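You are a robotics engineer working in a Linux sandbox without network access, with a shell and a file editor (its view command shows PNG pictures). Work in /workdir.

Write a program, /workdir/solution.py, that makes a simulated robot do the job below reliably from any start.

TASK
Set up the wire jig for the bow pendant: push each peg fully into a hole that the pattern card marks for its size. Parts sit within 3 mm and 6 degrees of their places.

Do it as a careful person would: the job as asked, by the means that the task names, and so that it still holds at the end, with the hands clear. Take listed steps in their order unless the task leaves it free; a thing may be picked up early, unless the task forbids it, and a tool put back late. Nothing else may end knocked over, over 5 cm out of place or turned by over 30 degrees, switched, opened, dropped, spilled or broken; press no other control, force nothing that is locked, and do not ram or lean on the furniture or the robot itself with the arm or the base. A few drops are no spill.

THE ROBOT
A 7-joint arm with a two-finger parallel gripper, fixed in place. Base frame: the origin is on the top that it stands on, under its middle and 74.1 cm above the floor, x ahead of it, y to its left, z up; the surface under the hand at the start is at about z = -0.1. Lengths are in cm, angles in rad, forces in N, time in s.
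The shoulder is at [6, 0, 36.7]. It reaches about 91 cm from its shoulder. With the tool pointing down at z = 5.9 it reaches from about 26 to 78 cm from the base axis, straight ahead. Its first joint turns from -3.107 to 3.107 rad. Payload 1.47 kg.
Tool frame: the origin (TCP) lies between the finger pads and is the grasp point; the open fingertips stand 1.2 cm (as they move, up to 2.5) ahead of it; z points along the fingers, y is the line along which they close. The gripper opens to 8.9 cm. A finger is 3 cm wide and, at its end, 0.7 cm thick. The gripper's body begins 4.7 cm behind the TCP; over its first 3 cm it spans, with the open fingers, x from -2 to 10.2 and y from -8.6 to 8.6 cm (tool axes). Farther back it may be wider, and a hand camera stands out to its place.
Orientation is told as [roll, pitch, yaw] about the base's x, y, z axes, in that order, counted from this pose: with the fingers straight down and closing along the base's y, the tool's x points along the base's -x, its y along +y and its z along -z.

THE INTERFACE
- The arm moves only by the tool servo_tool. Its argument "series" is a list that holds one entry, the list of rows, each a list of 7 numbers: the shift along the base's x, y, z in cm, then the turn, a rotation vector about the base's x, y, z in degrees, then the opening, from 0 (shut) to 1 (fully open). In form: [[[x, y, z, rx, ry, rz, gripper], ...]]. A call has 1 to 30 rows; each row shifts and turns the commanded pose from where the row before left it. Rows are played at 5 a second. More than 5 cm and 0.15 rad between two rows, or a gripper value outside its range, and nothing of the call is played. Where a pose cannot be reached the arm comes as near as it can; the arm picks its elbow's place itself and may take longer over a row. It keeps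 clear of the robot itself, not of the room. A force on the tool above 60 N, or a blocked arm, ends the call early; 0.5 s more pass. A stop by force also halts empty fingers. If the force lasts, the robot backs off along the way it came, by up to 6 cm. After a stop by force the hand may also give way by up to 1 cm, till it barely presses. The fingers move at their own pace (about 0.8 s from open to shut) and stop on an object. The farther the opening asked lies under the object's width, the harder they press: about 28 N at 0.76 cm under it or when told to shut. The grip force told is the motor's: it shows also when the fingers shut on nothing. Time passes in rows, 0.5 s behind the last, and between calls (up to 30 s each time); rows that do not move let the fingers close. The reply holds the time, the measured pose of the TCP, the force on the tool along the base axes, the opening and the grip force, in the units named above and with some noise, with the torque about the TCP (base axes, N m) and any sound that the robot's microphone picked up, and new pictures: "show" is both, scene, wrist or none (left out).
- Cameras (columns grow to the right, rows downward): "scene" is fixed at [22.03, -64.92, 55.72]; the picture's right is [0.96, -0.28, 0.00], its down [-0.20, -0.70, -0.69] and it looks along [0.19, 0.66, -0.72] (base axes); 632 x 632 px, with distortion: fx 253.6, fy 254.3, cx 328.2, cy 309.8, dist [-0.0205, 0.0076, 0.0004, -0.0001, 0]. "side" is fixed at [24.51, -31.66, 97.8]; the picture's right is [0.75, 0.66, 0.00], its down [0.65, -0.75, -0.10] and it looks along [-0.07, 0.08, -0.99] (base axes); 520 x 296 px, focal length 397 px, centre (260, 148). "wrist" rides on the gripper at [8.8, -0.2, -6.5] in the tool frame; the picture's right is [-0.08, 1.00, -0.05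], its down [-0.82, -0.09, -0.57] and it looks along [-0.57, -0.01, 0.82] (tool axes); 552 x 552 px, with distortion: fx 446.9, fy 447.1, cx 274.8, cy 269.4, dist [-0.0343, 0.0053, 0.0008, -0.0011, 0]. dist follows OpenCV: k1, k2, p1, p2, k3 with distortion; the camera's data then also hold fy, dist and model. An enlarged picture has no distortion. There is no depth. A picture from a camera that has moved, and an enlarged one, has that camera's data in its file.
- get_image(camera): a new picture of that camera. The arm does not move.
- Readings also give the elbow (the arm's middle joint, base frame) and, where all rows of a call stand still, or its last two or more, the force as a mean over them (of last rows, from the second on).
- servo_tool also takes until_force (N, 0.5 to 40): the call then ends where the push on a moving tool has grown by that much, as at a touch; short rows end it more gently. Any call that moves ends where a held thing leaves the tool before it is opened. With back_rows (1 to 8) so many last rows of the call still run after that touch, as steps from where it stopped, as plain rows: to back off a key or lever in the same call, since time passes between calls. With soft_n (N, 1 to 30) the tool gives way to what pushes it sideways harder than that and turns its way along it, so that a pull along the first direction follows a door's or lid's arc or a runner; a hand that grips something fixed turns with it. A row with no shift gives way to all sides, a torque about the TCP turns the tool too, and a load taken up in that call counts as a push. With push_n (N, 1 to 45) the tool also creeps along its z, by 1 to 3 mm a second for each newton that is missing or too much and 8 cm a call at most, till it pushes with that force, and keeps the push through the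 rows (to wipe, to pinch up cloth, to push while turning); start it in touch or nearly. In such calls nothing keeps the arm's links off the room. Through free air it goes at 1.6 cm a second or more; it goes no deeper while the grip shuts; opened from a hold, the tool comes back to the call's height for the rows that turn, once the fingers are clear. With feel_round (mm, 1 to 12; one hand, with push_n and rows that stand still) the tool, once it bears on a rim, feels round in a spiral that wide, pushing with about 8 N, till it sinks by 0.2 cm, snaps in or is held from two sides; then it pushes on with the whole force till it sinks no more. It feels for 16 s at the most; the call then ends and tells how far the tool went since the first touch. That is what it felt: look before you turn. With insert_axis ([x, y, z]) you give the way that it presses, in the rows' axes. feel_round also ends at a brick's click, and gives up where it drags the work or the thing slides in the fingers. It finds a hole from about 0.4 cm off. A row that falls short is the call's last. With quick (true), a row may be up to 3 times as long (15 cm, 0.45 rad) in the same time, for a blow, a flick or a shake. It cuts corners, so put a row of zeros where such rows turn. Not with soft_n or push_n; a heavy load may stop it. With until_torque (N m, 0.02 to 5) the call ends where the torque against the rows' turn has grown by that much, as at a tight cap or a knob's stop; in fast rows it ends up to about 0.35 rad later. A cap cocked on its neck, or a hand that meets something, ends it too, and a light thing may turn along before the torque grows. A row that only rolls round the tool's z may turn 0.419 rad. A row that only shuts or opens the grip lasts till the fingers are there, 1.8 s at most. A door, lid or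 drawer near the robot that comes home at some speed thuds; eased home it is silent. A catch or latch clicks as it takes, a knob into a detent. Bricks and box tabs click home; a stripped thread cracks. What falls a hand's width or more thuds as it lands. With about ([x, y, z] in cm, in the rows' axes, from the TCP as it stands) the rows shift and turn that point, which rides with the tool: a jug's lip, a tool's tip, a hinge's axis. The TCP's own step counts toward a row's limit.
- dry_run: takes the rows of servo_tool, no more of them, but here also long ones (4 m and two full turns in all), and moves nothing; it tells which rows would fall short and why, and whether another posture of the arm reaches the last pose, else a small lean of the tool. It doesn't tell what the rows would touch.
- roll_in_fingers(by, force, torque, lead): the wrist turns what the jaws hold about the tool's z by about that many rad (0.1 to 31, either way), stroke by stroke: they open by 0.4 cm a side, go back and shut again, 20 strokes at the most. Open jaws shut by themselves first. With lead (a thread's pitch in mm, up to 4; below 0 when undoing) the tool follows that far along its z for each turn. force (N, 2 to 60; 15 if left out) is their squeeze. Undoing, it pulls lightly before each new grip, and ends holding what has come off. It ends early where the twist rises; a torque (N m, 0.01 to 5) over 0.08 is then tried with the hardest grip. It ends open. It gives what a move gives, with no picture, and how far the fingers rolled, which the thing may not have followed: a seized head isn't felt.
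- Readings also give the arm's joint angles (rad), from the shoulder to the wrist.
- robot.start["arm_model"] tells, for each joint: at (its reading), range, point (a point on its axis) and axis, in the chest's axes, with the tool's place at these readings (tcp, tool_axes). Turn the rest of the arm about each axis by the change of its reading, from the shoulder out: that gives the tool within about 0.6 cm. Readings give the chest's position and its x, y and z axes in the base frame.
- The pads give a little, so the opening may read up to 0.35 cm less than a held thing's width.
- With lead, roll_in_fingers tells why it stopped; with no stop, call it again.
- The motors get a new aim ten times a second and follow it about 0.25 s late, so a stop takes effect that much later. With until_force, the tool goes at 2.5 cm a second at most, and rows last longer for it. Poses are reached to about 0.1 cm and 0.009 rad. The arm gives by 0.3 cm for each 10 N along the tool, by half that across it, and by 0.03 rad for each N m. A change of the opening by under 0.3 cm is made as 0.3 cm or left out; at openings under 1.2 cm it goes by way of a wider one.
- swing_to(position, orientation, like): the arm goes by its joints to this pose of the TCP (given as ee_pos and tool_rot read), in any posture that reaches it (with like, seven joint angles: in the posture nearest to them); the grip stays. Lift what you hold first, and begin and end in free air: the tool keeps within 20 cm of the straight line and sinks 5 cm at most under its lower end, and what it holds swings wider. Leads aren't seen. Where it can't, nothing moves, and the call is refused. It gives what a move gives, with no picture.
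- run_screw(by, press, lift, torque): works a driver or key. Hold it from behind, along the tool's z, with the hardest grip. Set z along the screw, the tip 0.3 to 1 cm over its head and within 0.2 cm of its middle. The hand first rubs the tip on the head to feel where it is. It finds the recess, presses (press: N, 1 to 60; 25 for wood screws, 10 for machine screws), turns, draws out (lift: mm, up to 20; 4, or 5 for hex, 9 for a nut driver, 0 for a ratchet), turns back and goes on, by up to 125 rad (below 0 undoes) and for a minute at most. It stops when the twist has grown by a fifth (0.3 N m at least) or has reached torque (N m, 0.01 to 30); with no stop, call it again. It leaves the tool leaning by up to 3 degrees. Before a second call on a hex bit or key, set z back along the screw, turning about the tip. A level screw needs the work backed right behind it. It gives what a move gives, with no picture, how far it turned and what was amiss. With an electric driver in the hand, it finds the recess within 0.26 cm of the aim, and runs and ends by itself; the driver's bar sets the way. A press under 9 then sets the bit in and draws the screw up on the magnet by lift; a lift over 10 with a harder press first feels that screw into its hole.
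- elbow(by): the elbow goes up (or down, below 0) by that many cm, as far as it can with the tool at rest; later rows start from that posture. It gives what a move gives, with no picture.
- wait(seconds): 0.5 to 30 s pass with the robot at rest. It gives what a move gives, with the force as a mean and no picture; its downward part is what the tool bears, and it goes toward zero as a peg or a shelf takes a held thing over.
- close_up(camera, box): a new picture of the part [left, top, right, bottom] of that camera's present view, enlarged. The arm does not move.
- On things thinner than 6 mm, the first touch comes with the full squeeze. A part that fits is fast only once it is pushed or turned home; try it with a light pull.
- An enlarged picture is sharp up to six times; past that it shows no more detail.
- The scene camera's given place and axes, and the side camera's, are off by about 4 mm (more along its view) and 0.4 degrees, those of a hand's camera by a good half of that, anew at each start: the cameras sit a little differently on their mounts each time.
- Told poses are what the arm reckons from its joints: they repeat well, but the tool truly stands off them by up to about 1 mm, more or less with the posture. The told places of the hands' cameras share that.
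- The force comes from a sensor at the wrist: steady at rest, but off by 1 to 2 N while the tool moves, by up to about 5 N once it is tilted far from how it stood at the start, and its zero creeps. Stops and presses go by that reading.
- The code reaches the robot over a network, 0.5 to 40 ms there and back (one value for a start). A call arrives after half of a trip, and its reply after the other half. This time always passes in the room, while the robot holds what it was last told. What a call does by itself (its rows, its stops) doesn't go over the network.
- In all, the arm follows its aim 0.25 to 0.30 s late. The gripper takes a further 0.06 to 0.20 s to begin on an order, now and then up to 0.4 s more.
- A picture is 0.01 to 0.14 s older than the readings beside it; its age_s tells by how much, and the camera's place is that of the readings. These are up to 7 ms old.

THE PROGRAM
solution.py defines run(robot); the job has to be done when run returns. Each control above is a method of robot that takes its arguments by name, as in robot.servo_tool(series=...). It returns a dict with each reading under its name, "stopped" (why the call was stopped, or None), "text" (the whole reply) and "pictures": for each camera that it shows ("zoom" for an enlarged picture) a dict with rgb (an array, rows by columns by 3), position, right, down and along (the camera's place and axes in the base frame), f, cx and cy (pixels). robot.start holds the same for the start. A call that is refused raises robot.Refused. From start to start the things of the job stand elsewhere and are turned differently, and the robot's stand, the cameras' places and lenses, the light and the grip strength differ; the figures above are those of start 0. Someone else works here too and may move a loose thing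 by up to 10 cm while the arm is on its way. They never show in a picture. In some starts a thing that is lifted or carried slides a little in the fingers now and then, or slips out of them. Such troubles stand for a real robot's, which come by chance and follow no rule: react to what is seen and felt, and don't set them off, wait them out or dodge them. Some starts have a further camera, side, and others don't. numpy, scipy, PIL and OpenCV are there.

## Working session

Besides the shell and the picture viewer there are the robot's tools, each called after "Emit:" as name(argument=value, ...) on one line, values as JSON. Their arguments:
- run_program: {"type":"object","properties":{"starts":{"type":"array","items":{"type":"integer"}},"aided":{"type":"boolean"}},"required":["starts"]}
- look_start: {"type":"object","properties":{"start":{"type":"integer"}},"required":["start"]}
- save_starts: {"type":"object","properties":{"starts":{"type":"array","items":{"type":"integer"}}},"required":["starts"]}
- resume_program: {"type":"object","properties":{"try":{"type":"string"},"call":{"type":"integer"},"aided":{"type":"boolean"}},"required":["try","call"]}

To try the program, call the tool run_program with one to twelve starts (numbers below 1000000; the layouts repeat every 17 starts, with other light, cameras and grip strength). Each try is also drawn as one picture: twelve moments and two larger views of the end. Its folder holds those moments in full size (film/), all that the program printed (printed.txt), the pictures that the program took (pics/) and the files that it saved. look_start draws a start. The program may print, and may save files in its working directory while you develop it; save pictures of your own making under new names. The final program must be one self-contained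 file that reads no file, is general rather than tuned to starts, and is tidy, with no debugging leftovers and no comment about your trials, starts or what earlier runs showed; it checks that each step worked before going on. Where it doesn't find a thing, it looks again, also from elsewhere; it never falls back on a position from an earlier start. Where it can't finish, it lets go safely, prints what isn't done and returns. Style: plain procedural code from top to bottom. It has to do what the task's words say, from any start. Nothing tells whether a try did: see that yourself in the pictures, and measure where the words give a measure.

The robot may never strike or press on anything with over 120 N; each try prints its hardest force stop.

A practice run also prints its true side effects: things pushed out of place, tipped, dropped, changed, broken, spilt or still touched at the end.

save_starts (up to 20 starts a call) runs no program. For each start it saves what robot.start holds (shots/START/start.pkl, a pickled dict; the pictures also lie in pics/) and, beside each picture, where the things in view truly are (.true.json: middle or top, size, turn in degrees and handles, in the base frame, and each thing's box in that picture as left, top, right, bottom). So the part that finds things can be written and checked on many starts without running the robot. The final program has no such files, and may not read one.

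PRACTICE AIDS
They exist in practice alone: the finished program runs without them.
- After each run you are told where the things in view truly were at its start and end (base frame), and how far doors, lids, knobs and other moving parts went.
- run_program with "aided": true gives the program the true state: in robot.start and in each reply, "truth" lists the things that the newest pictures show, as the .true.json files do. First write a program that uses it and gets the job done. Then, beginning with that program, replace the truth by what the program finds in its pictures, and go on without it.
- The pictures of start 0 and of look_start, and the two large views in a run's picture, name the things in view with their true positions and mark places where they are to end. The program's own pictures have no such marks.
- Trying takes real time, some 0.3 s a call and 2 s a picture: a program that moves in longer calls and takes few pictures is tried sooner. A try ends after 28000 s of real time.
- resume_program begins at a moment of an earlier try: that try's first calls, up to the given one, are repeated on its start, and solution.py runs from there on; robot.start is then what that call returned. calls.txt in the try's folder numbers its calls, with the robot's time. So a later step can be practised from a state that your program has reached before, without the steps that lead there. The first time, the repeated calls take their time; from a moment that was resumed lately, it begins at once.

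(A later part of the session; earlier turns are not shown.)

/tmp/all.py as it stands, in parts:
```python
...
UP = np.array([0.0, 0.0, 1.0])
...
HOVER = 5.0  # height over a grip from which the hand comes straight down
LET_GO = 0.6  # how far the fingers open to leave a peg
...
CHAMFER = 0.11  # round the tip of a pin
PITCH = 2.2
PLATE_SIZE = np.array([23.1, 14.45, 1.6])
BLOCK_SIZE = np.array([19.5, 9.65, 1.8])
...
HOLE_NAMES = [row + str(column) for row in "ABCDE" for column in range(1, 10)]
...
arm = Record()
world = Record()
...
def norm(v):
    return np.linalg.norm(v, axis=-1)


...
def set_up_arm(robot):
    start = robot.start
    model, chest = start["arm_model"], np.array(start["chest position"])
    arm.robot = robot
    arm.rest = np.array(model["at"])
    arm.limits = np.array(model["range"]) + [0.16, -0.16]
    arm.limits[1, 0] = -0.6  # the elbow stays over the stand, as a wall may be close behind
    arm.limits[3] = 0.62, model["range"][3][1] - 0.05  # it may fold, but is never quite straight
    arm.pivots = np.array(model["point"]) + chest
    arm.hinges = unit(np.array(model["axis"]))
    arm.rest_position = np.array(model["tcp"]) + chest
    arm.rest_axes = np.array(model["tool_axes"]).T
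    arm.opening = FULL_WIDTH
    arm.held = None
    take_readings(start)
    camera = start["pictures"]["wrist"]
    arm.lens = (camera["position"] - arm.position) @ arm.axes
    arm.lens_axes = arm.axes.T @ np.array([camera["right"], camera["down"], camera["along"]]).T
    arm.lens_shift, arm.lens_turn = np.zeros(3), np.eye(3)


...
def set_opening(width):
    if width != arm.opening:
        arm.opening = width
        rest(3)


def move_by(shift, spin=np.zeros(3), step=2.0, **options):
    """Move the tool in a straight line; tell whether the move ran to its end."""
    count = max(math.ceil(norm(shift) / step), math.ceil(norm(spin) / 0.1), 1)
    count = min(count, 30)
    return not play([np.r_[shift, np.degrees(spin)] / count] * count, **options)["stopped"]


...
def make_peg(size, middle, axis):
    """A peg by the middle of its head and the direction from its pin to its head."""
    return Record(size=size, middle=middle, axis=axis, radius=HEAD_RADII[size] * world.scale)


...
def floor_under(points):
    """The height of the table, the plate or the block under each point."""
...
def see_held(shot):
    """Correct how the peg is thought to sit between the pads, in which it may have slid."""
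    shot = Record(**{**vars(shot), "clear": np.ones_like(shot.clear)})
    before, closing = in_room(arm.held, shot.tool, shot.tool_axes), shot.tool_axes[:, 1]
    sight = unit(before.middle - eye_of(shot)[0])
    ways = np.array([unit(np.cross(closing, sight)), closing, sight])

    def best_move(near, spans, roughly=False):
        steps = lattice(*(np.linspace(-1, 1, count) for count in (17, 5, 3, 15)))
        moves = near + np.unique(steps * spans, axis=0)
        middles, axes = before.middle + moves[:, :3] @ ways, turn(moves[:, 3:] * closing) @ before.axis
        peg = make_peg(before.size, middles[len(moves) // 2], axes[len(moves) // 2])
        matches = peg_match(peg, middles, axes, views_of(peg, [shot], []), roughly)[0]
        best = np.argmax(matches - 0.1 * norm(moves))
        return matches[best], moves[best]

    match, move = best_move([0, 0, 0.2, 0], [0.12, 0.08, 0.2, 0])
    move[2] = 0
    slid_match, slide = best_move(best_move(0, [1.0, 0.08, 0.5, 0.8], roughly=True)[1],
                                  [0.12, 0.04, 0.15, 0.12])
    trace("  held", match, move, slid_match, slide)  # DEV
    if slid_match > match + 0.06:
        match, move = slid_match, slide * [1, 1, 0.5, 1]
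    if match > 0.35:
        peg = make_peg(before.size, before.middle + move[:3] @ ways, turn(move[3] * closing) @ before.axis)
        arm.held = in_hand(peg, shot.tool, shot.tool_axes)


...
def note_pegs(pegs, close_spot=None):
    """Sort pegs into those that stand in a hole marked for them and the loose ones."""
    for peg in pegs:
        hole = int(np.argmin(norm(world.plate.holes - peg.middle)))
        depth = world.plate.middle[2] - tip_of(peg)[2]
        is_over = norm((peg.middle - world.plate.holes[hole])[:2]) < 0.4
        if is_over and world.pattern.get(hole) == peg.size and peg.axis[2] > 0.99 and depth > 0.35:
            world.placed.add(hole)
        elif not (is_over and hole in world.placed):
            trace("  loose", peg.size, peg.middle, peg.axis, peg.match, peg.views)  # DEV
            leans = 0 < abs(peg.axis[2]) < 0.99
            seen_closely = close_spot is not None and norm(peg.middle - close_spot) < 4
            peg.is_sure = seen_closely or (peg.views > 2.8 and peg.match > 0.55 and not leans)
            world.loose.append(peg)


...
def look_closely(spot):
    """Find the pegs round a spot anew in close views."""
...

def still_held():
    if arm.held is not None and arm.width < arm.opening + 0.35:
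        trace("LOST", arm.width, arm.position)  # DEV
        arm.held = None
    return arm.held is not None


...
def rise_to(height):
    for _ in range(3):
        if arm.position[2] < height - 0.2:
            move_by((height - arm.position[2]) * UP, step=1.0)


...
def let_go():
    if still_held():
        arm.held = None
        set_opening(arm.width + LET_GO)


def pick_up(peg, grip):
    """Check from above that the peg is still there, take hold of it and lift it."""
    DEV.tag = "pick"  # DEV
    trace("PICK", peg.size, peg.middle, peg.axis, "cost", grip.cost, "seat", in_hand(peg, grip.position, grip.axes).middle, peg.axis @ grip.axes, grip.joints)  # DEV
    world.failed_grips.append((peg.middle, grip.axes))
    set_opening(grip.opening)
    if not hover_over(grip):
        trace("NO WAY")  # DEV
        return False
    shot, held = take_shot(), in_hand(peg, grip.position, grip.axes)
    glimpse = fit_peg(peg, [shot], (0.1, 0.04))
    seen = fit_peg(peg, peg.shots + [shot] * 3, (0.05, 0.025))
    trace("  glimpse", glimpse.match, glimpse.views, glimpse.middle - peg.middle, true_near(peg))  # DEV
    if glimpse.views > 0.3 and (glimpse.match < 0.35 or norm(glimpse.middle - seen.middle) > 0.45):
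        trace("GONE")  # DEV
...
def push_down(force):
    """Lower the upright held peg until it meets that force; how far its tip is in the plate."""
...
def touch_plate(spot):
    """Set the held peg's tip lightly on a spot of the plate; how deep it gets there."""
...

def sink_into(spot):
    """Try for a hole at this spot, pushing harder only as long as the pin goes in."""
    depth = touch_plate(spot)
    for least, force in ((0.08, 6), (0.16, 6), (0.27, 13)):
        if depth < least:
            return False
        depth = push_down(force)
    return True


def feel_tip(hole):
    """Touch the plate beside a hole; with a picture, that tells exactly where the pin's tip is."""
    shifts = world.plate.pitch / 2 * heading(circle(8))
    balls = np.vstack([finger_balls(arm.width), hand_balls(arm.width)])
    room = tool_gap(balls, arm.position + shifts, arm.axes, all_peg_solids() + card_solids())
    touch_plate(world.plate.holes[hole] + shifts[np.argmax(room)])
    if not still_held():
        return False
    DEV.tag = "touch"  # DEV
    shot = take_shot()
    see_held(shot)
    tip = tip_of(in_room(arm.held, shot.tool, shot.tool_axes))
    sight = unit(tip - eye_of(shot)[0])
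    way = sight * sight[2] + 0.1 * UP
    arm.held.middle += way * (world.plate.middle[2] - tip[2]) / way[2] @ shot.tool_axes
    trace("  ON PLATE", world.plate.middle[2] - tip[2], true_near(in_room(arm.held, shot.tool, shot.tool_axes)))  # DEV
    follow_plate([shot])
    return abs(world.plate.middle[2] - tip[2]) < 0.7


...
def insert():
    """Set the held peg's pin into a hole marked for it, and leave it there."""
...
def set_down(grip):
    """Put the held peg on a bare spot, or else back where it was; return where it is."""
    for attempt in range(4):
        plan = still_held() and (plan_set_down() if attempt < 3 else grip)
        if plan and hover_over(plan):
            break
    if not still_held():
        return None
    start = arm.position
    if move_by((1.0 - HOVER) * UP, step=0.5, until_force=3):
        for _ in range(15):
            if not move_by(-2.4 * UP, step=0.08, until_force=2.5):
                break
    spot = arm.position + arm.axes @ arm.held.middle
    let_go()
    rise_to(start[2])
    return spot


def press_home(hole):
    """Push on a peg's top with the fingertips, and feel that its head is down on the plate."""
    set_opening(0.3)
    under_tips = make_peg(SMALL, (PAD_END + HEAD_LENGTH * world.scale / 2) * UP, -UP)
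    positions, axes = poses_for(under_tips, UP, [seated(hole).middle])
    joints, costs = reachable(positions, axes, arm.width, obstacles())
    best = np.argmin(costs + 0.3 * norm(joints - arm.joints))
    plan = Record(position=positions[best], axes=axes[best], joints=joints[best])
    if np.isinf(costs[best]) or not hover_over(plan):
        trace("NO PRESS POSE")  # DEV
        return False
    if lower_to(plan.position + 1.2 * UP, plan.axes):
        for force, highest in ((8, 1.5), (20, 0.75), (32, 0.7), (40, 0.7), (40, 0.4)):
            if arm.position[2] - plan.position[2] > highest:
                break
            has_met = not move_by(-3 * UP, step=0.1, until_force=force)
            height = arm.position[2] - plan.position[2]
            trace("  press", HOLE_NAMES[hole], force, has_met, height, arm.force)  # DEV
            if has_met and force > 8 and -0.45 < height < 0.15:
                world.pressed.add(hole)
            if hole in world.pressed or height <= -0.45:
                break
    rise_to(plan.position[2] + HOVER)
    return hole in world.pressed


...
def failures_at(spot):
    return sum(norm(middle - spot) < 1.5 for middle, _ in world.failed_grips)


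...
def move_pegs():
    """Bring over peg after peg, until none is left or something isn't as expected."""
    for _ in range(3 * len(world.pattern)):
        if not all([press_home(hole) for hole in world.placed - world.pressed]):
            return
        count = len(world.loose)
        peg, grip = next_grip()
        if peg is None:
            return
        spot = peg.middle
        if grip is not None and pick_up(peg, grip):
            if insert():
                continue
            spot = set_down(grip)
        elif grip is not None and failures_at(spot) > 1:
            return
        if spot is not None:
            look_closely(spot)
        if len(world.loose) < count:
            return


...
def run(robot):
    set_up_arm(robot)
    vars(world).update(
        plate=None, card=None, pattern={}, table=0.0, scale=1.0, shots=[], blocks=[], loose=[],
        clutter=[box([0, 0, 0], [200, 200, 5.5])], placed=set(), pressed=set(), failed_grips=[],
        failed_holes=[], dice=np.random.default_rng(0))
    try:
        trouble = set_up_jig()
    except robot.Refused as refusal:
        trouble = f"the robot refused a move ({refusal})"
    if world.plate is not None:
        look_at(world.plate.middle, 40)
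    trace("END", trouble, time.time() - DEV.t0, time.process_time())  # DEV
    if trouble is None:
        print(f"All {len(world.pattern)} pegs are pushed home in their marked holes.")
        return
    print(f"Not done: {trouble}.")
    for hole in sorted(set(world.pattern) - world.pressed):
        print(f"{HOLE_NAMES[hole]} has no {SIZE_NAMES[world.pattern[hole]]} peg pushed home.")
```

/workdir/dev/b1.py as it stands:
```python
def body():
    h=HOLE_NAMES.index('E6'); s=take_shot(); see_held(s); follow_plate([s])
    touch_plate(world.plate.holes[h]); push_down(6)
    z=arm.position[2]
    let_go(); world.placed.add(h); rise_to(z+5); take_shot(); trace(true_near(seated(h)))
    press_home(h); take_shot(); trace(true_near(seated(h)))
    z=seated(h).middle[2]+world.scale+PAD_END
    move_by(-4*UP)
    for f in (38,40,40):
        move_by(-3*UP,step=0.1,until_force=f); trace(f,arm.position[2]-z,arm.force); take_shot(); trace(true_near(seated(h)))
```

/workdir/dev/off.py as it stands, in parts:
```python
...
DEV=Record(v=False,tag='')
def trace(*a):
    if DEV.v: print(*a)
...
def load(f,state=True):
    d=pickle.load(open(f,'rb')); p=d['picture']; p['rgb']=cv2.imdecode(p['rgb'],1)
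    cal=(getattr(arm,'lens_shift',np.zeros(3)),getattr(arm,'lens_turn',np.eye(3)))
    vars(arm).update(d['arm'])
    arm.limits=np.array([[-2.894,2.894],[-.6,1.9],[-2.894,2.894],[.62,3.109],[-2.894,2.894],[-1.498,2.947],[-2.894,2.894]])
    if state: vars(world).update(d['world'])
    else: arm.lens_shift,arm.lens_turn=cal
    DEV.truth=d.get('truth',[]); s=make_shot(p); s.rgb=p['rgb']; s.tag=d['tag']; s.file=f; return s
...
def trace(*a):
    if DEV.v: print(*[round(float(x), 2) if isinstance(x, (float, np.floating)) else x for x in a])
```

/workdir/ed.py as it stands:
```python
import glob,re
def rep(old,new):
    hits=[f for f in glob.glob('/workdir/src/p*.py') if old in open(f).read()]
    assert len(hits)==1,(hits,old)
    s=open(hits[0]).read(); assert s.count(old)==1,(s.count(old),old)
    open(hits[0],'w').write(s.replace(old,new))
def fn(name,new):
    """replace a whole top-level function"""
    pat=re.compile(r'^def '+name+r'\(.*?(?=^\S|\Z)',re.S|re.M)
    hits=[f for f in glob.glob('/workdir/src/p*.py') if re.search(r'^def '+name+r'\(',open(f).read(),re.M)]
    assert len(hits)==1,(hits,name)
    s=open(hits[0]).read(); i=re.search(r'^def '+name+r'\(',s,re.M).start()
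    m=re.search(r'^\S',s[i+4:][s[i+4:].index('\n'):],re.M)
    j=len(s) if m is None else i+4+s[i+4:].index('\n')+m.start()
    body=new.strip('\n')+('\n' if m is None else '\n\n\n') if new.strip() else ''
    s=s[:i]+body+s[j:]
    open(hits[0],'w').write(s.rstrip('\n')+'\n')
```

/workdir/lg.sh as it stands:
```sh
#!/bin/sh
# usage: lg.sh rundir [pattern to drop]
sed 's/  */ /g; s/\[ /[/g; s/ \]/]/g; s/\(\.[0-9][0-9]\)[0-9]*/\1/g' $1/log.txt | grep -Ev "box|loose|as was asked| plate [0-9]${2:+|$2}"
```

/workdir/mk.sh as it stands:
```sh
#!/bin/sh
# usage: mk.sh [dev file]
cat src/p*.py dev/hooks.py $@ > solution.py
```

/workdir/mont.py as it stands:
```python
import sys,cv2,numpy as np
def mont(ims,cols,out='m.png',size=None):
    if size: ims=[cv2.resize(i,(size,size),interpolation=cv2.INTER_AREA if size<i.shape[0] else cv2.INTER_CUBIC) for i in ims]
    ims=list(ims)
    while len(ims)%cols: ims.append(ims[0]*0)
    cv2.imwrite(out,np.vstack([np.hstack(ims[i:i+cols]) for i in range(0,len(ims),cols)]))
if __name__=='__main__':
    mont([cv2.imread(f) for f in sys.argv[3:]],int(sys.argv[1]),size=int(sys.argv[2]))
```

```bash
cd /workdir; export OMP_NUM_THREADS=1 OPENBLAS_NUM_THREADS=1; ./lg.sh runs/010_start0 | grep -E "^\[55\]"; cat > t.py <<'E'
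from ed import *
fn('sink_into','''
def sink_into(spot):
    """Try for a hole at this spot; its chamfer draws the pin to the middle under a light push."""
    depth = touch_plate(spot)
    for _ in range(2):
        if 0.06 < depth < 0.3:
            depth = push_down(6)
    return depth > MOUTH_DEPTH
''')
rep('''PITCH = 2.2
''','''MOUTH_DEPTH = 0.16  # a pin that is this far in stands in the hole by itself
PITCH = 2.2
''')
rep('''        for force, highest in ((8, 1.5), (20, 0.75), (32, 0.7), (40, 0.7), (40, 0.4)):
            if arm.position[2] - plan.position[2] > highest:
                break
            has_met = not move_by(-3 * UP, step=0.1, until_force=force)
            height = arm.position[2] - plan.position[2]
            trace("  press", HOLE_NAMES[hole], force, has_met, height, arm.force)  # DEV
            if has_met and force > 8 and -0.45 < height < 0.15:
                world.pressed.add(hole)
            if hole in world.pressed or height <= -0.45:
                break
    rise_to(plan.position[2] + HOVER)
    return hole in world.pressed''','''        for force, step in ((18, 0.1), (36, 0.1), (40, 0.2), (40, 0.2)):
            move_by(-3 * UP, step=step, until_force=force)
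            height = arm.position[2] - plan.position[2]
            trace("  press", HOLE_NAMES[hole], force, height, arm.force)  # DEV
            if not -0.45 < height < 0.7 or (force > 30 and height < 0):
                break
        if -0.45 < height < 0.12:
            world.pressed.add(hole)
    rise_to(plan.position[2] + HOVER)
    if hole not in world.pressed:
        trace("PRESS FAILED")  # DEV
        world.placed.remove(hole)
        world.misfits.add(hole)
    return hole in world.pressed''')
rep('''    world.failed_grips.append((peg.middle, grip.axes))
''','''    world.failed_grips.append((peg.middle, grip.axes))
    world.misfits.clear()
''')
rep('''placed=set(), pressed=set(), failed_grips=[],
        failed_holes=[], dice''','''placed=set(), pressed=set(), misfits=set(),
        failed_grips=[], failed_holes=[], dice''')
rep('''        is_over = norm((peg.middle - world.plate.holes[hole])[:2]) < 0.4
        if is_over and world.pattern.get(hole) == peg.size and peg.axis[2] > 0.99 and depth > 0.35:''','''        is_over = norm((peg.middle - world.plate.holes[hole])[:2]) < 0.7
        is_in = is_over and peg.axis[2] > 0.95 and depth > MOUTH_DEPTH
        if is_in and world.pattern.get(hole) == peg.size and hole not in world.misfits:''')
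rep('''        arm.held = None
    return arm.held is not None''','''        note_release()
    return arm.held is not None''')
rep('''        arm.held = None
        set_opening(arm.width + LET_GO)''','''        note_release()
        set_opening(arm.width + LET_GO)''')
rep('''def still_held():''','''def note_release():
    """The peg has left the fingers: remember where to look for it."""
    spot = arm.position + arm.axes @ arm.held.middle
    world.last_spot, arm.held = np.r_[spot[:2], floor_under(spot[None]) + 1], None


def still_held():''')
rep('''or else back where it was; return where it is."""''','''or else back where it was."""''')
rep('''    if not still_held():
        return None
    start = arm.position''','''    if not still_held():
        return
    start = arm.position''')
rep('''    spot = arm.position + arm.axes @ arm.held.middle
    let_go()
    rise_to(start[2])
    return spot
''','''    let_go()
    rise_to(start[2])
''')
rep('''        spot = peg.middle
        if grip is not None and pick_up(peg, grip):
            if insert():
                continue
            spot = set_down(grip)
        elif grip is not None and failures_at(spot) > 1:
            return
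        if spot is not None:
            look_closely(spot)
''','''        world.last_spot = peg.middle
        if grip is not None and pick_up(peg, grip):
            if insert():
                continue
            set_down(grip)
        elif grip is not None and failures_at(peg.middle) > 1:
            return
        look_closely(world.last_spot)
''')
rep('''        peg = make_peg(before.size, middles[len(moves) // 2], axes[len(moves) // 2])
''','''        peg = make_peg(before.size, middles[len(moves) // 2], axes[len(moves) // 2])
        peg.radius *= 0.975  # its sides sink into the pads
''')
rep('''    if slid_match > match + 0.06:''','''    if slid_match > match + (0.05 if abs(slide[0]) > 0.15 else 0.1):''')
E
python3 t.py
cat > dev/heldtest.py <<'E'
exec(open('dev/off.py').read())
DEV.v=True
for d in sys.argv[1:]:
  for f in sorted(glob.glob(d+'/k/*.pkl')):
    if pickle.load(open(f,'rb'))['tag']=='hole':
        s=load(f); print(f[-7:-4],arm.held.size,end=''); see_held(s)
E
python3 dev/heldtest.py runs/010_start0 | sed 's/  */ /g'; ./mk.sh
```

```text
[55] glimpse 0.73 1.0 [0.04 0.04 -0.02] err [-0.01 -0.04 0.11] tilt 0/0
[55] down [0. -0.06 0.03] err [4.22 0.59 0.09] tilt 0/0
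[55] WIDTH 0.79 1.56 [-0.33 -0.53 -0.17]
025 2 held 0.63 [-0.03 -0.04 0. 0. ] 0.61 [-0.04 -0.06 0. -0.01]
032 0 held 0.71 [-0.04 -0.04 0. 0. ] 0.73 [-0.04 -0.02 0. 0.03]
043 1 held 0.76 [-0.09 -0.04 0. 0. ] 0.76 [-0.1 -0.04 0.15 0. ]
049 2 held 0.65 [-0.09 -0.04 0. 0. ] 0.69 [ 0.03 -0.02 0.15 0.17]
052 0 held 0.68 [0. 0. 0. 0.] 0.69 [-0.01 -0.02 0. 0.03]
063 1 held 0.64 [-0.03 -0.04 0. 0. ] 0.64 [-0.03 -0.04 0. 0. ]
086 0 held 0.78 [-0.06 0. 0. 0. ] 0.78 [-0.04 0. 0. -0.03]
091 0 held 0.63 [-0.04 -0.04 0. 0. ] 0.68 [-0.04 -0.04 -0.35 -0.03]
122 0 held 0.67 [-0.07 0. 0. 0. ] 0.69 [-0.07 0. 0.15 -0.07]
148 0 held 0.71 [-0.03 -0.04 0. 0. ] 0.76 [-0.04 -0.02 -0.15 -0.05]
159 0 held 0.67 [ 0. -0.04 0. 0. ] 0.68 [ 0. -0.04 -0.15 -0.03]
```

Emit:
run_program(starts=[0,1,2,5], aided=true)

```text
start 0: the program crashed; ended at 1799 s after 937 calls; force stops 0; side effects: jg peg d9 is still touched; picture: runs/013_start0/film.png
truly, at the start (base frame, cm): wire jig plate middle [29.6, -13.7, 0.7], turned -91.0 degrees; small peg middle [20.9, 8.9, 2.2], turned -37.0 degrees; medium peg middle [26.4, 13.1, 1.3], turned -143.0 degrees; small peg middle [22.2, 12.5, 1.3], turned 127.0 degrees; large peg middle [32.9, 14.0, 1.0], turned 4.0 degrees; small peg middle [23.4, -0.4, 0.5], turned 3.0 degrees; medium peg middle [39.4, 2.8, 0.7], turned 91.0 degrees; medium peg middle [26.3, -41.6, 1.3], turned -121.0 degrees; small peg middle [31.7, -41.3, 1.3], turned -38.0 degrees; large peg middle [15.0, -32.2, 1.0], turned -102.0 degrees; small peg middle [19.6, -38.5, 1.3], turned -76.0 degrees; medium peg middle [38.9, -40.7, 1.3], turned 35.0 degrees; small peg middle [40.5, -38.0, 1.3], turned -110.0 degrees; pattern card middle [52.8, -15.7, 13.2],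 turned -86.0 degrees; right peg block middle [29.6, -35.1, 0.8], turned -88.0 degrees; left peg block middle [27.8, 6.9, 0.8], turned -88.0 degrees
truly, at the end (base frame, cm): wire jig plate middle [29.6, -13.7, 0.7], turned -91.0 degrees; small peg middle [27.6, -5.1, 2.0], turned -54.0 degrees; medium peg middle [27.5, -9.4, 2.0], turned 142.0 degrees; small peg middle [27.4, -22.2, 2.0], turned 68.0 degrees; large peg middle [31.9, -7.3, 2.0], turned 108.0 degrees; small peg middle [34.1, -9.5, 2.2], turned -37.0 degrees; medium peg middle [27.4, -17.9, 2.0], turned 175.0 degrees; medium peg middle [33.9, -13.7, 2.0], turned -76.0 degrees; small peg middle [34.0, -9.5, 5.1], turned 6.0 degrees; large peg middle [31.7, -20.1, 2.0], turned -167.0 degrees; small peg middle [33.3, -18.0, 2.1], turned -114.0 degrees; medium peg middle [29.6, -13.7, 2.0], turned 80.0 degrees; small peg middle [25.4, -11.5, 2.0], turned 139.0 degrees; pattern card middle [52.8, -15.7, 13.2], turned -86.0 degrees; left peg block middle [27.8, 6.9, 0.8], turned -88.0 degrees; right peg block middle [29.6, -35.1, 0.8], turned -88.0 degrees
Traceback (most recent call last):
  File "solution.py", line 1754, in run
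    trouble = set_up_jig()
  File "solution.py", line 1743, in set_up_jig
    move_pegs()
    ~~~~~~~~~^^
  File "solution.py", line 1719, in move_pegs
    if insert():
       ~~~~~~^^
  File "solution.py", line 1627, in insert
    if not is_in and can_go_in() and feel_tip(plan.hole):
                                     ~~~~~~~~^^^^^^^^^^^
  File "solution.py", line 1578, in feel_tip
    shot = take_shot()
  File "solution.py", line 496, in take_shot
    keep(picture)  # DEV
    ~~~~^^^^^^^^^
  File "solution.py", line 1796, in keep
    if DEV.n > 170: trace('END guard', time.time() - DEV.t0); raise SystemError('picture guard')
                                                              ^^^^^^^^^^^^^^^^^^^^^^^^^^^^^^^^^^
SystemError: picture guard

start 1: the program ran to its end; ended at 869 s after 482 calls; force stops 0; side effects: none; picture: runs/013_start1/film.png
truly, at the start (base frame, cm): wire jig plate middle [54.6, 20.5, 0.1], turned 3.0 degrees; medium peg middle [40.5, 26.4, 0.1], turned -93.0 degrees; small peg middle [27.8, 25.3, 0.8], turned 1.0 degrees; large peg middle [27.0, 17.2, 0.8], turned 178.0 degrees; small peg middle [39.8, 22.8, 0.8], turned 94.0 degrees; medium peg middle [40.0, 19.6, 0.8], turned 3.0 degrees; medium peg middle [68.6, 11.3, 0.8], turned -146.0 degrees; small peg middle [81.4, 28.7, 0.8], turned -53.0 degrees; large peg middle [76.2, 6.2, 0.8], turned -34.0 degrees; small peg middle [81.6, 19.6, 0.8], turned 93.0 degrees; medium peg middle [70.5, 6.7, 0.8], turned 15.0 degrees; small peg middle [69.3, 17.7, 0.8], turned 34.0 degrees
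truly, at the end (base frame, cm): wire jig plate middle [54.6, 20.5, 0.1], turned 3.0 degrees; small peg middle [63.7, 18.7, 1.5], turned 74.0 degrees; medium peg middle [50.3, 18.0, 1.5], turned 148.0 degrees; small peg middle [57.1, 16.2, 1.5], turned 1.0 degrees; large peg middle [47.9, 22.4, 1.5], turned -167.0 degrees; small peg middle [45.9, 17.8, 1.5], turned 79.0 degrees; medium peg middle [54.6, 20.5, 1.5], turned 5.0 degrees; medium peg middle [59.2, 18.5, 1.5], turned -131.0 degrees; small peg middle [52.7, 15.9, 1.5], turned -130.0 degrees; large peg middle [61.2, 23.1, 1.5], turned -19.0 degrees; small peg middle [50.0, 24.7, 1.5], turned 109.0 degrees; medium peg middle [54.4, 24.9, 1.5], turned 31.0 degrees; small peg middle [58.9, 25.2, 1.5], turned 49.0 degrees; pattern card middle [51.6, 44.1, 12.6], turned -6.0 degrees; left peg block middle [33.8, 20.9, 0.2], turned -4.0 degrees; right peg block middle [75.6, 17.7, 0.2], turned -4.0 degrees
All 12 pegs are pushed home in their marked holes.

start 2: the program ran to its end; ended at 1625 s after 832 calls; force stops 2, the hardest at 60 N; side effects: none; picture: runs/013_start2/film.png
truly, at the start (base frame, cm): wire jig plate middle [27.9, -21.8, 0.7], turned -90.0 degrees; small peg middle [27.5, 8.2, 0.5], turned -171.0 degrees; medium peg middle [29.4, -8.1, 0.7], turned 4.0 degrees; small peg middle [36.7, -3.7, 1.3], turned -88.0 degrees; large peg middle [21.7, -6.7, 1.5], turned 179.0 degrees; small peg middle [25.3, 6.5, 1.3], turned -158.0 degrees; medium peg middle [31.8, -2.1, 2.2], turned -83.0 degrees; medium peg middle [19.0, -48.0, 1.3], turned -96.0 degrees; small peg middle [15.2, -38.7, 0.5], turned 91.0 degrees; large peg middle [32.8, -47.5, 1.3], turned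 23.0 degrees; small peg middle [40.3, -45.4, 1.3], turned -143.0 degrees; medium peg middle [23.6, -35.7, 0.7], turned 177.0 degrees; small peg middle [39.8, -37.8, 1.3], turned 134.0 degrees; right peg block middle [28.8, -41.6, 0.8], turned -86.0 degrees
truly, at the end (base frame, cm): wire jig plate middle [27.9, -21.8, 0.7], turned -90.0 degrees; small peg middle [23.5, -24.0, 2.0], turned -25.0 degrees; medium peg middle [32.3, -21.7, 2.0], turned 62.0 degrees; small peg middle [23.6, -19.6, 2.0], turned 152.0 degrees; large peg middle [30.2, -28.3, 2.0], turned -49.0 degrees; small peg middle [25.7, -13.0, 2.0], turned 127.0 degrees; medium peg middle [27.9, -21.8, 2.0], turned -128.0 degrees; medium peg middle [25.8, -26.2, 2.0], turned -52.0 degrees; small peg middle [25.8, -30.5, 2.0], turned 56.0 degrees; large peg middle [30.1, -15.1, 2.0], turned 68.0 degrees; small peg middle [32.3, -17.3, 2.0], turned -128.0 degrees; medium peg middle [25.7, -17.4, 2.0], turned 90.0 degrees; small peg middle [32.3, -26.1, 2.0], turned 148.0 degrees; pattern card middle [51.4, -21.1, 13.1], turned -88.0 degrees; right peg block middle [28.8, -41.6, 0.8], turned -86.0 degrees; left peg block middle [24.6, -0.5, 0.8], turned -83.0 degrees
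All 12 pegs are pushed home in their marked holes.

start 5: the program crashed; ended at 1488 s after 826 calls; force stops 2, the hardest at 382 N; side effects: none; picture: runs/013_start5/film.png
truly, at the start (base frame, cm): wire jig plate middle [48.6, 30.5, 0.1], turned 176.0 degrees; small peg middle [20.4, 26.5, 0.7], turned 115.0 degrees; medium peg middle [36.7, 34.6, 0.7], turned 130.0 degrees; small peg middle [24.6, 33.8, 1.6], turned -37.0 degrees; large peg middle [34.3, 38.8, 0.4], turned -87.0 degrees; small peg middle [33.1, 29.8, 0.7], turned -53.0 degrees; medium peg middle [27.9, 39.9, 0.7], turned -52.0 degrees; medium peg middle [75.0, 20.2, 0.1], turned -87.0 degrees; small peg middle [62.0, 23.6, 0.7], turned -129.0 degrees; large peg middle [74.4, 24.2, 0.7], turned 40.0 degrees; small peg middle [63.8, 16.4, -0.1], turned 177.0 degrees; medium peg middle [62.9, 39.4, 0.7], turned 95.0 degrees; small peg middle [63.2, 27.6, 0.7], turned -125.0 degrees; left peg block middle [26.6, 29.8, 0.2], turned -3.0 degrees
truly, at the end (base frame, cm): wire jig plate middle [48.6, 30.5, 0.1], turned 176.0 degrees; small peg middle [20.4, 26.5, 0.7], turned 115.0 degrees; medium peg middle [52.9, 32.3, 1.4], turned 24.0 degrees; small peg middle [24.6, 33.8, 1.6], turned -37.0 degrees; large peg middle [42.4, 28.9, 1.4], turned 41.0 degrees; small peg middle [48.6, 24.8, 2.2], turned -101.0 degrees; medium peg middle [27.9, 39.9, 0.7], turned -52.0 degrees; medium peg middle [48.3, 26.5, 1.5], turned -34.0 degrees; small peg middle [62.0, 23.6, 0.7], turned -129.0 degrees; large peg middle [74.4, 24.2, 0.7], turned 40.0 degrees; small peg middle [63.8, 15.9, 0.0], turned 178.0 degrees; medium peg middle [62.9, 39.4, 0.7], turned 95.0 degrees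; right peg block middle [68.6, 27.9, 0.2], turned -3.0 degrees; left peg block middle [26.6, 29.8, 0.2], turned -3.0 degrees; pattern card middle [47.1, 53.5, 12.7], turned 1.0 degrees; brooch back middle [11.0, 34.0, 2.7], turned 31.0 degrees
Traceback (most recent call last):
  File "solution.py", line 1754, in run
    trouble = set_up_jig()
  File "solution.py", line 1743, in set_up_jig
    move_pegs()
    ~~~~~~~~~^^
  File "solution.py", line 1724, in move_pegs
    look_closely(world.last_spot)
    ~~~~~~~~~~~~^^^^^^^^^^^^^^^^^
  File "solution.py", line 1455, in look_closely
    pegs = find_pegs(views_round(spot, 22, 3), spot, (11, 11))
                     ~~~~~~~~~~~^^^^^^^^^^^^^
  File "solution.py", line 1358, in views_round
    shots += filter(None, [look_at(spot, distance, 0.4 * way - UP, unlike=shots)])
                           ~~~~~~~^^^^^^^^^^^^^^^^^^^^^^^^^^^^^^^^^^^^^^^^^^^^^^
  File "solution.py", line 520, in look_at
    return take_shot()
  File "solution.py", line 496, in take_shot
    keep(picture)  # DEV
    ~~~~^^^^^^^^^
  File "solution.py", line 1796, in keep
    if DEV.n > 170: trace('END guard', time.time() - DEV.t0); raise SystemError('picture guard')
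                                                              ^^^^^^^^^^^^^^^^^^^^^^^^^^^^^^^^^^
SystemError: picture guard
```

```bash
cd /workdir && ls && ls runs | tail -8 && wc -l src/* && cat lg.sh && cat mk.sh
```

```text
bak
dev
dump.py
ed.py
fin.py
lg.sh
m.png
m2.png
m_scene.png
m_wrist.png
mk.sh
mont.py
pics
res.py
runs
shots
solution.py
src
start0
t.py
t2.py
t3.py
t4.py
010_start0
010_start9
011_start0
012_start0
013_start0
013_start1
013_start2
013_start5
  140 src/p0_head.py
  275 src/p1_arm.py
  119 src/p2_cam.py
  215 src/p3_grid.py
   73 src/p4_jig.py
  338 src/p5_see.py
  190 src/p6_plan.py
  108 src/p7_survey.py
  307 src/p8_act.py
 1765 total
#!/bin/sh
# usage: lg.sh rundir [pattern to drop]
sed 's/  */ /g; s/\[ /[/g; s/ \]/]/g; s/\(\.[0-9][0-9]\)[0-9]*/\1/g' $1/log.txt | grep -Ev "box|loose|as was asked| plate [0-9]${2:+|$2}"
#!/bin/sh
# usage: mk.sh [dev file]
cat src/p*.py dev/hooks.py $@ > solution.py
```

```bash
cd /workdir && cat src/p8_act.py
```

```text
# ---------------------------------------------------------------- handling pegs

def note_release():
    """The peg has left the fingers: remember where to look for it."""
    spot = arm.position + arm.axes @ arm.held.middle
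    world.last_spot, arm.held = np.r_[spot[:2], floor_under(spot[None]) + 1], None


def still_held():
    if arm.held is not None and arm.width < arm.opening + 0.35:
        trace("LOST", arm.width, arm.position)  # DEV
        note_release()
    return arm.held is not None


def hover_over(plan):
    return travel(plan.position + HOVER * UP, plan.axes, plan.joints)


def rise_to(height):
    for _ in range(3):
        if arm.position[2] < height - 0.2:
            move_by((height - arm.position[2]) * UP, step=1.0)


def lower_to(position, axes):
    """Come down onto a pose exactly; false if something is in the way."""
    return move_to(position, axes, step=0.5, until_force=4) and settle(position, axes)


def let_go():
    if still_held():
        note_release()
        set_opening(arm.width + LET_GO)


def pick_up(peg, grip):
    """Check from above that the peg is still there, take hold of it and lift it."""
    DEV.tag = "pick"  # DEV
    trace("PICK", peg.size, peg.middle, peg.axis, "cost", grip.cost, "seat", in_hand(peg, grip.position, grip.axes).middle, peg.axis @ grip.axes, grip.joints)  # DEV
    world.failed_grips.append((peg.middle, grip.axes))
    world.misfits.clear()
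    set_opening(grip.opening)
    if not hover_over(grip):
        trace("NO WAY")  # DEV
        return False
    shot, held = take_shot(), in_hand(peg, grip.position, grip.axes)
    glimpse = fit_peg(peg, [shot], (0.1, 0.04))
    seen = fit_peg(peg, peg.shots + [shot] * 3, (0.05, 0.025))
    trace("  glimpse", glimpse.match, glimpse.views, glimpse.middle - peg.middle, true_near(peg))  # DEV
    if glimpse.views > 0.3 and (glimpse.match < 0.35 or norm(glimpse.middle - seen.middle) > 0.45):
        trace("GONE")  # DEV
        return False
    if norm(seen.axis - peg.axis) > 0.2:
        trace("TURNED")  # DEV
        return False
    axes = turn_onto(peg.axis, seen.axis) @ grip.axes
    position = seen.middle - axes @ held.middle
    position[2] = grip.position[2]
    if lower_to(position + 2.2 * UP, axes):
        move_to(position, axes, step=0.25, until_force=3)
    trace("  down", arm.position - position, true_near(seen))  # DEV
    if norm(position - arm.position) < 0.3:
        set_opening(grip.width - 0.8)
        if abs(arm.width - grip.width) < 0.3:
            arm.held = in_hand(seen, arm.position, arm.axes)
            arm.held.middle[1] = held.middle[1]
            world.loose = [other for other in world.loose if other is not peg]
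        else:
            trace("WIDTH", arm.width, grip.width, arm.force)  # DEV
            set_opening(grip.opening)
    rise_to(grip.position[2] + HOVER)
    if still_held():
        world.failed_grips.pop()
    return still_held()


def push_down(force):
    """Lower the upright held peg until it meets that force; how far its tip is in the plate."""
    def depth():
        return world.plate.middle[2] - tip_of(in_room(held, arm.position, arm.axes))[2]

    held = arm.held
    left = min(pin_free(held.middle, held.axis), PIN_LENGTH * world.scale) - depth()
    if left > 0.12:
        move_by(-(left + 0.3 + 0.03 * force) * UP, step=0.07, until_force=force)
        trace("  push", force, depth(), arm.force)  # DEV
    return depth() if still_held() else 0.0


def touch_plate(spot):
    """Set the held peg's tip lightly on a spot of the plate; how deep it gets there."""
    axes = turn_onto(arm.axes @ arm.held.axis, UP) @ arm.axes
    above = spot - axes @ tip_of(arm.held) + 0.4 * UP
    rise_to(above[2])
    lower_to(above, axes)
    return push_down(3.5) if still_held() else 0.0


def sink_into(spot):
    """Try for a hole at this spot; its chamfer draws the pin to the middle under a light push."""
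    depth = touch_plate(spot)
    for _ in range(2):
        if 0.06 < depth < 0.3:
            depth = push_down(6)
    return depth > MOUTH_DEPTH


def feel_tip(hole):
    """Touch the plate beside a hole; with a picture, that tells exactly where the pin's tip is."""
    shifts = world.plate.pitch / 2 * heading(circle(8))
    balls = np.vstack([finger_balls(arm.width), hand_balls(arm.width)])
    room = tool_gap(balls, arm.position + shifts, arm.axes, all_peg_solids() + card_solids())
    touch_plate(world.plate.holes[hole] + shifts[np.argmax(room)])
    if not still_held():
        return False
    DEV.tag = "touch"  # DEV
    shot = take_shot()
    see_held(shot)
    tip = tip_of(in_room(arm.held, shot.tool, shot.tool_axes))
    sight = unit(tip - eye_of(shot)[0])
    way = sight * sight[2] + 0.1 * UP
    arm.held.middle += way * (world.plate.middle[2] - tip[2]) / way[2] @ shot.tool_axes
    trace("  ON PLATE", world.plate.middle[2] - tip[2], true_near(in_room(arm.held, shot.tool, shot.tool_axes)))  # DEV
    follow_plate([shot])
    return abs(world.plate.middle[2] - tip[2]) < 0.7


def can_go_in():
    return still_held() and pin_free(arm.held.middle, arm.held.axis) > 0.42


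def carry_to_hole():
    """Bring the held peg over an open hole and check both there; return the plan, or None."""
    holes, plate_is_checked = open_holes(arm.held.size), False
    for _ in range(4):
        plan = plan_insertion(holes) if can_go_in() else None
        if plan is None:
            trace("  no insertion", can_go_in())  # DEV
            return None
        if not hover_over(plan):
            trace("  NO WAY TO HOLE")  # DEV
            world.failed_holes.append(plan.hole)
        elif still_held():
            DEV.tag = "hole"  # DEV
            shot, tip = take_shot(), tip_of(arm.held)
            see_held(shot)
            trace("  over", HOLE_NAMES[plan.hole], true_near(in_room(arm.held, shot.tool, shot.tool_axes)), arm.joints)  # DEV
            if follow_plate([shot]) or plate_is_checked:
                if norm(tip_of(arm.held) - tip) < 0.35:
                    return plan
            elif look_at_plate():
                plate_is_checked = True
            else:
                return None
    return None


def insert():
    """Set the held peg's pin into a hole marked for it, and leave it there."""
    plan = carry_to_hole()
    if plan is None:
        return False
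    closing = plan.axes[:, 1] * [1, 1, 0]
    is_in = sink_into(world.plate.holes[plan.hole])
    for offsets in HOLE_SEARCHES:
        if not is_in and can_go_in() and feel_tip(plan.hole):
            is_in = any(can_go_in() and sink_into(world.plate.holes[plan.hole] + offset)
                        for offset in offsets @ np.array([np.cross(closing, UP), closing]))
    if is_in:
        let_go()
        world.placed.add(plan.hole)
    else:
        trace("INSERT FAILED")  # DEV
        world.failed_holes.append(plan.hole)
    rise_to(plan.position[2] + HOVER)
    return is_in


def set_down(grip):
    """Put the held peg on a bare spot, or else back where it was."""
    for attempt in range(4):
        plan = still_held() and (plan_set_down() if attempt < 3 else grip)
        if plan and hover_over(plan):
            break
    if not still_held():
        return
    start = arm.position
    if move_by((1.0 - HOVER) * UP, step=0.5, until_force=3):
        for _ in range(15):
            if not move_by(-2.4 * UP, step=0.08, until_force=2.5):
                break
    let_go()
    rise_to(start[2])


def press_home(hole):
    """Push on a peg's top with the fingertips, and feel that its head is down on the plate."""
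    set_opening(0.3)
    under_tips = make_peg(SMALL, (PAD_END + HEAD_LENGTH * world.scale / 2) * UP, -UP)
    positions, axes = poses_for(under_tips, UP, [seated(hole).middle])
    joints, costs = reachable(positions, axes, arm.width, obstacles())
    best = np.argmin(costs + 0.3 * norm(joints - arm.joints))
    plan = Record(position=positions[best], axes=axes[best], joints=joints[best])
    if np.isinf(costs[best]) or not hover_over(plan):
        trace("NO PRESS POSE")  # DEV
        return False
    if lower_to(plan.position + 1.2 * UP, plan.axes):
        for force, step in ((18, 0.1), (36, 0.1), (40, 0.2), (40, 0.2)):
            move_by(-3 * UP, step=step, until_force=force)
            height = arm.position[2] - plan.position[2]
            trace("  press", HOLE_NAMES[hole], force, height, arm.force)  # DEV
            if not -0.45 < height < 0.7 or (force > 30 and height < 0):
                break
        if -0.45 < height < 0.12:
            world.pressed.add(hole)
    rise_to(plan.position[2] + HOVER)
    if hole not in world.pressed:
        trace("PRESS FAILED")  # DEV
        world.placed.remove(hole)
        world.misfits.add(hole)
    return hole in world.pressed


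# ---------------------------------------------------------------- the job

def is_on_plate(peg):
    return distance_to(plate_solid(), np.r_[peg.middle[:2], world.table + 0.5]) < 0


def failures_at(spot):
    return sum(norm(middle - spot) < 1.5 for middle, _ in world.failed_grips)


def next_grip():
    """A peg that is still needed and a grip on it; fallen ones first, while there is room."""
    needed = [peg for peg in world.loose if open_holes(peg.size)]
    for peg in sorted(needed, key=lambda peg: (
            failures_at(peg.middle), not is_on_plate(peg),
            peg.axis[2] > 0.99, norm(peg.middle - arm.position))):
        grip = plan_grip(peg) if peg.is_sure else None
        if grip is not None or not peg.is_sure:
            return peg, grip
        trace("NO GRIP", peg.size, peg.middle, peg.axis)  # DEV
    return None, None


def move_pegs():
    """Bring over peg after peg, until none is left or something isn't as expected."""
    for _ in range(3 * len(world.pattern)):
        if not all([press_home(hole) for hole in world.placed - world.pressed]):
            return
        count = len(world.loose)
        peg, grip = next_grip()
        if peg is None:
            return
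        world.last_spot = peg.middle
        if grip is not None and pick_up(peg, grip):
            if insert():
                continue
            set_down(grip)
        elif grip is not None and failures_at(peg.middle) > 1:
            return
        look_closely(world.last_spot)
        if len(world.loose) < count:
            return


def set_up_jig():
    """Do the job; return what kept it from being done, or None."""
    if not locate_plate():
        return "the jig plate wasn't found, so no peg is set"
    if not read_card():
        return "the pattern card couldn't be read, so no peg is set"
    if not measure_jig():
        return "the jig plate couldn't be measured, so no peg is set"
    for rounds_left in range(12, -1, -1):
        if not survey():
            return "the jig plate was lost from view"
        if len(world.pressed) == len(world.pattern):
            return None
        if rounds_left:
            move_pegs()
    return "not every peg could be found and set"


def run(robot):
    set_up_arm(robot)
    vars(world).update(
        plate=None, card=None, pattern={}, table=0.0, scale=1.0, shots=[], blocks=[], loose=[],
        clutter=[box([0, 0, 0], [200, 200, 5.5])], placed=set(), pressed=set(), misfits=set(),
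        failed_grips=[], failed_holes=[], dice=np.random.default_rng(0))
    try:
        trouble = set_up_jig()
    except robot.Refused as refusal:
        trouble = f"the robot refused a move ({refusal})"
    if world.plate is not None:
        look_at(world.plate.middle, 40)
    trace("END", trouble, time.time() - DEV.t0, time.process_time())  # DEV
    if trouble is None:
        print(f"All {len(world.pattern)} pegs are pushed home in their marked holes.")
        return
    print(f"Not done: {trouble}.")
    for hole in sorted(set(world.pattern) - world.pressed):
        print(f"{HOLE_NAMES[hole]} has no {SIZE_NAMES[world.pattern[hole]]} peg pushed home.")
```

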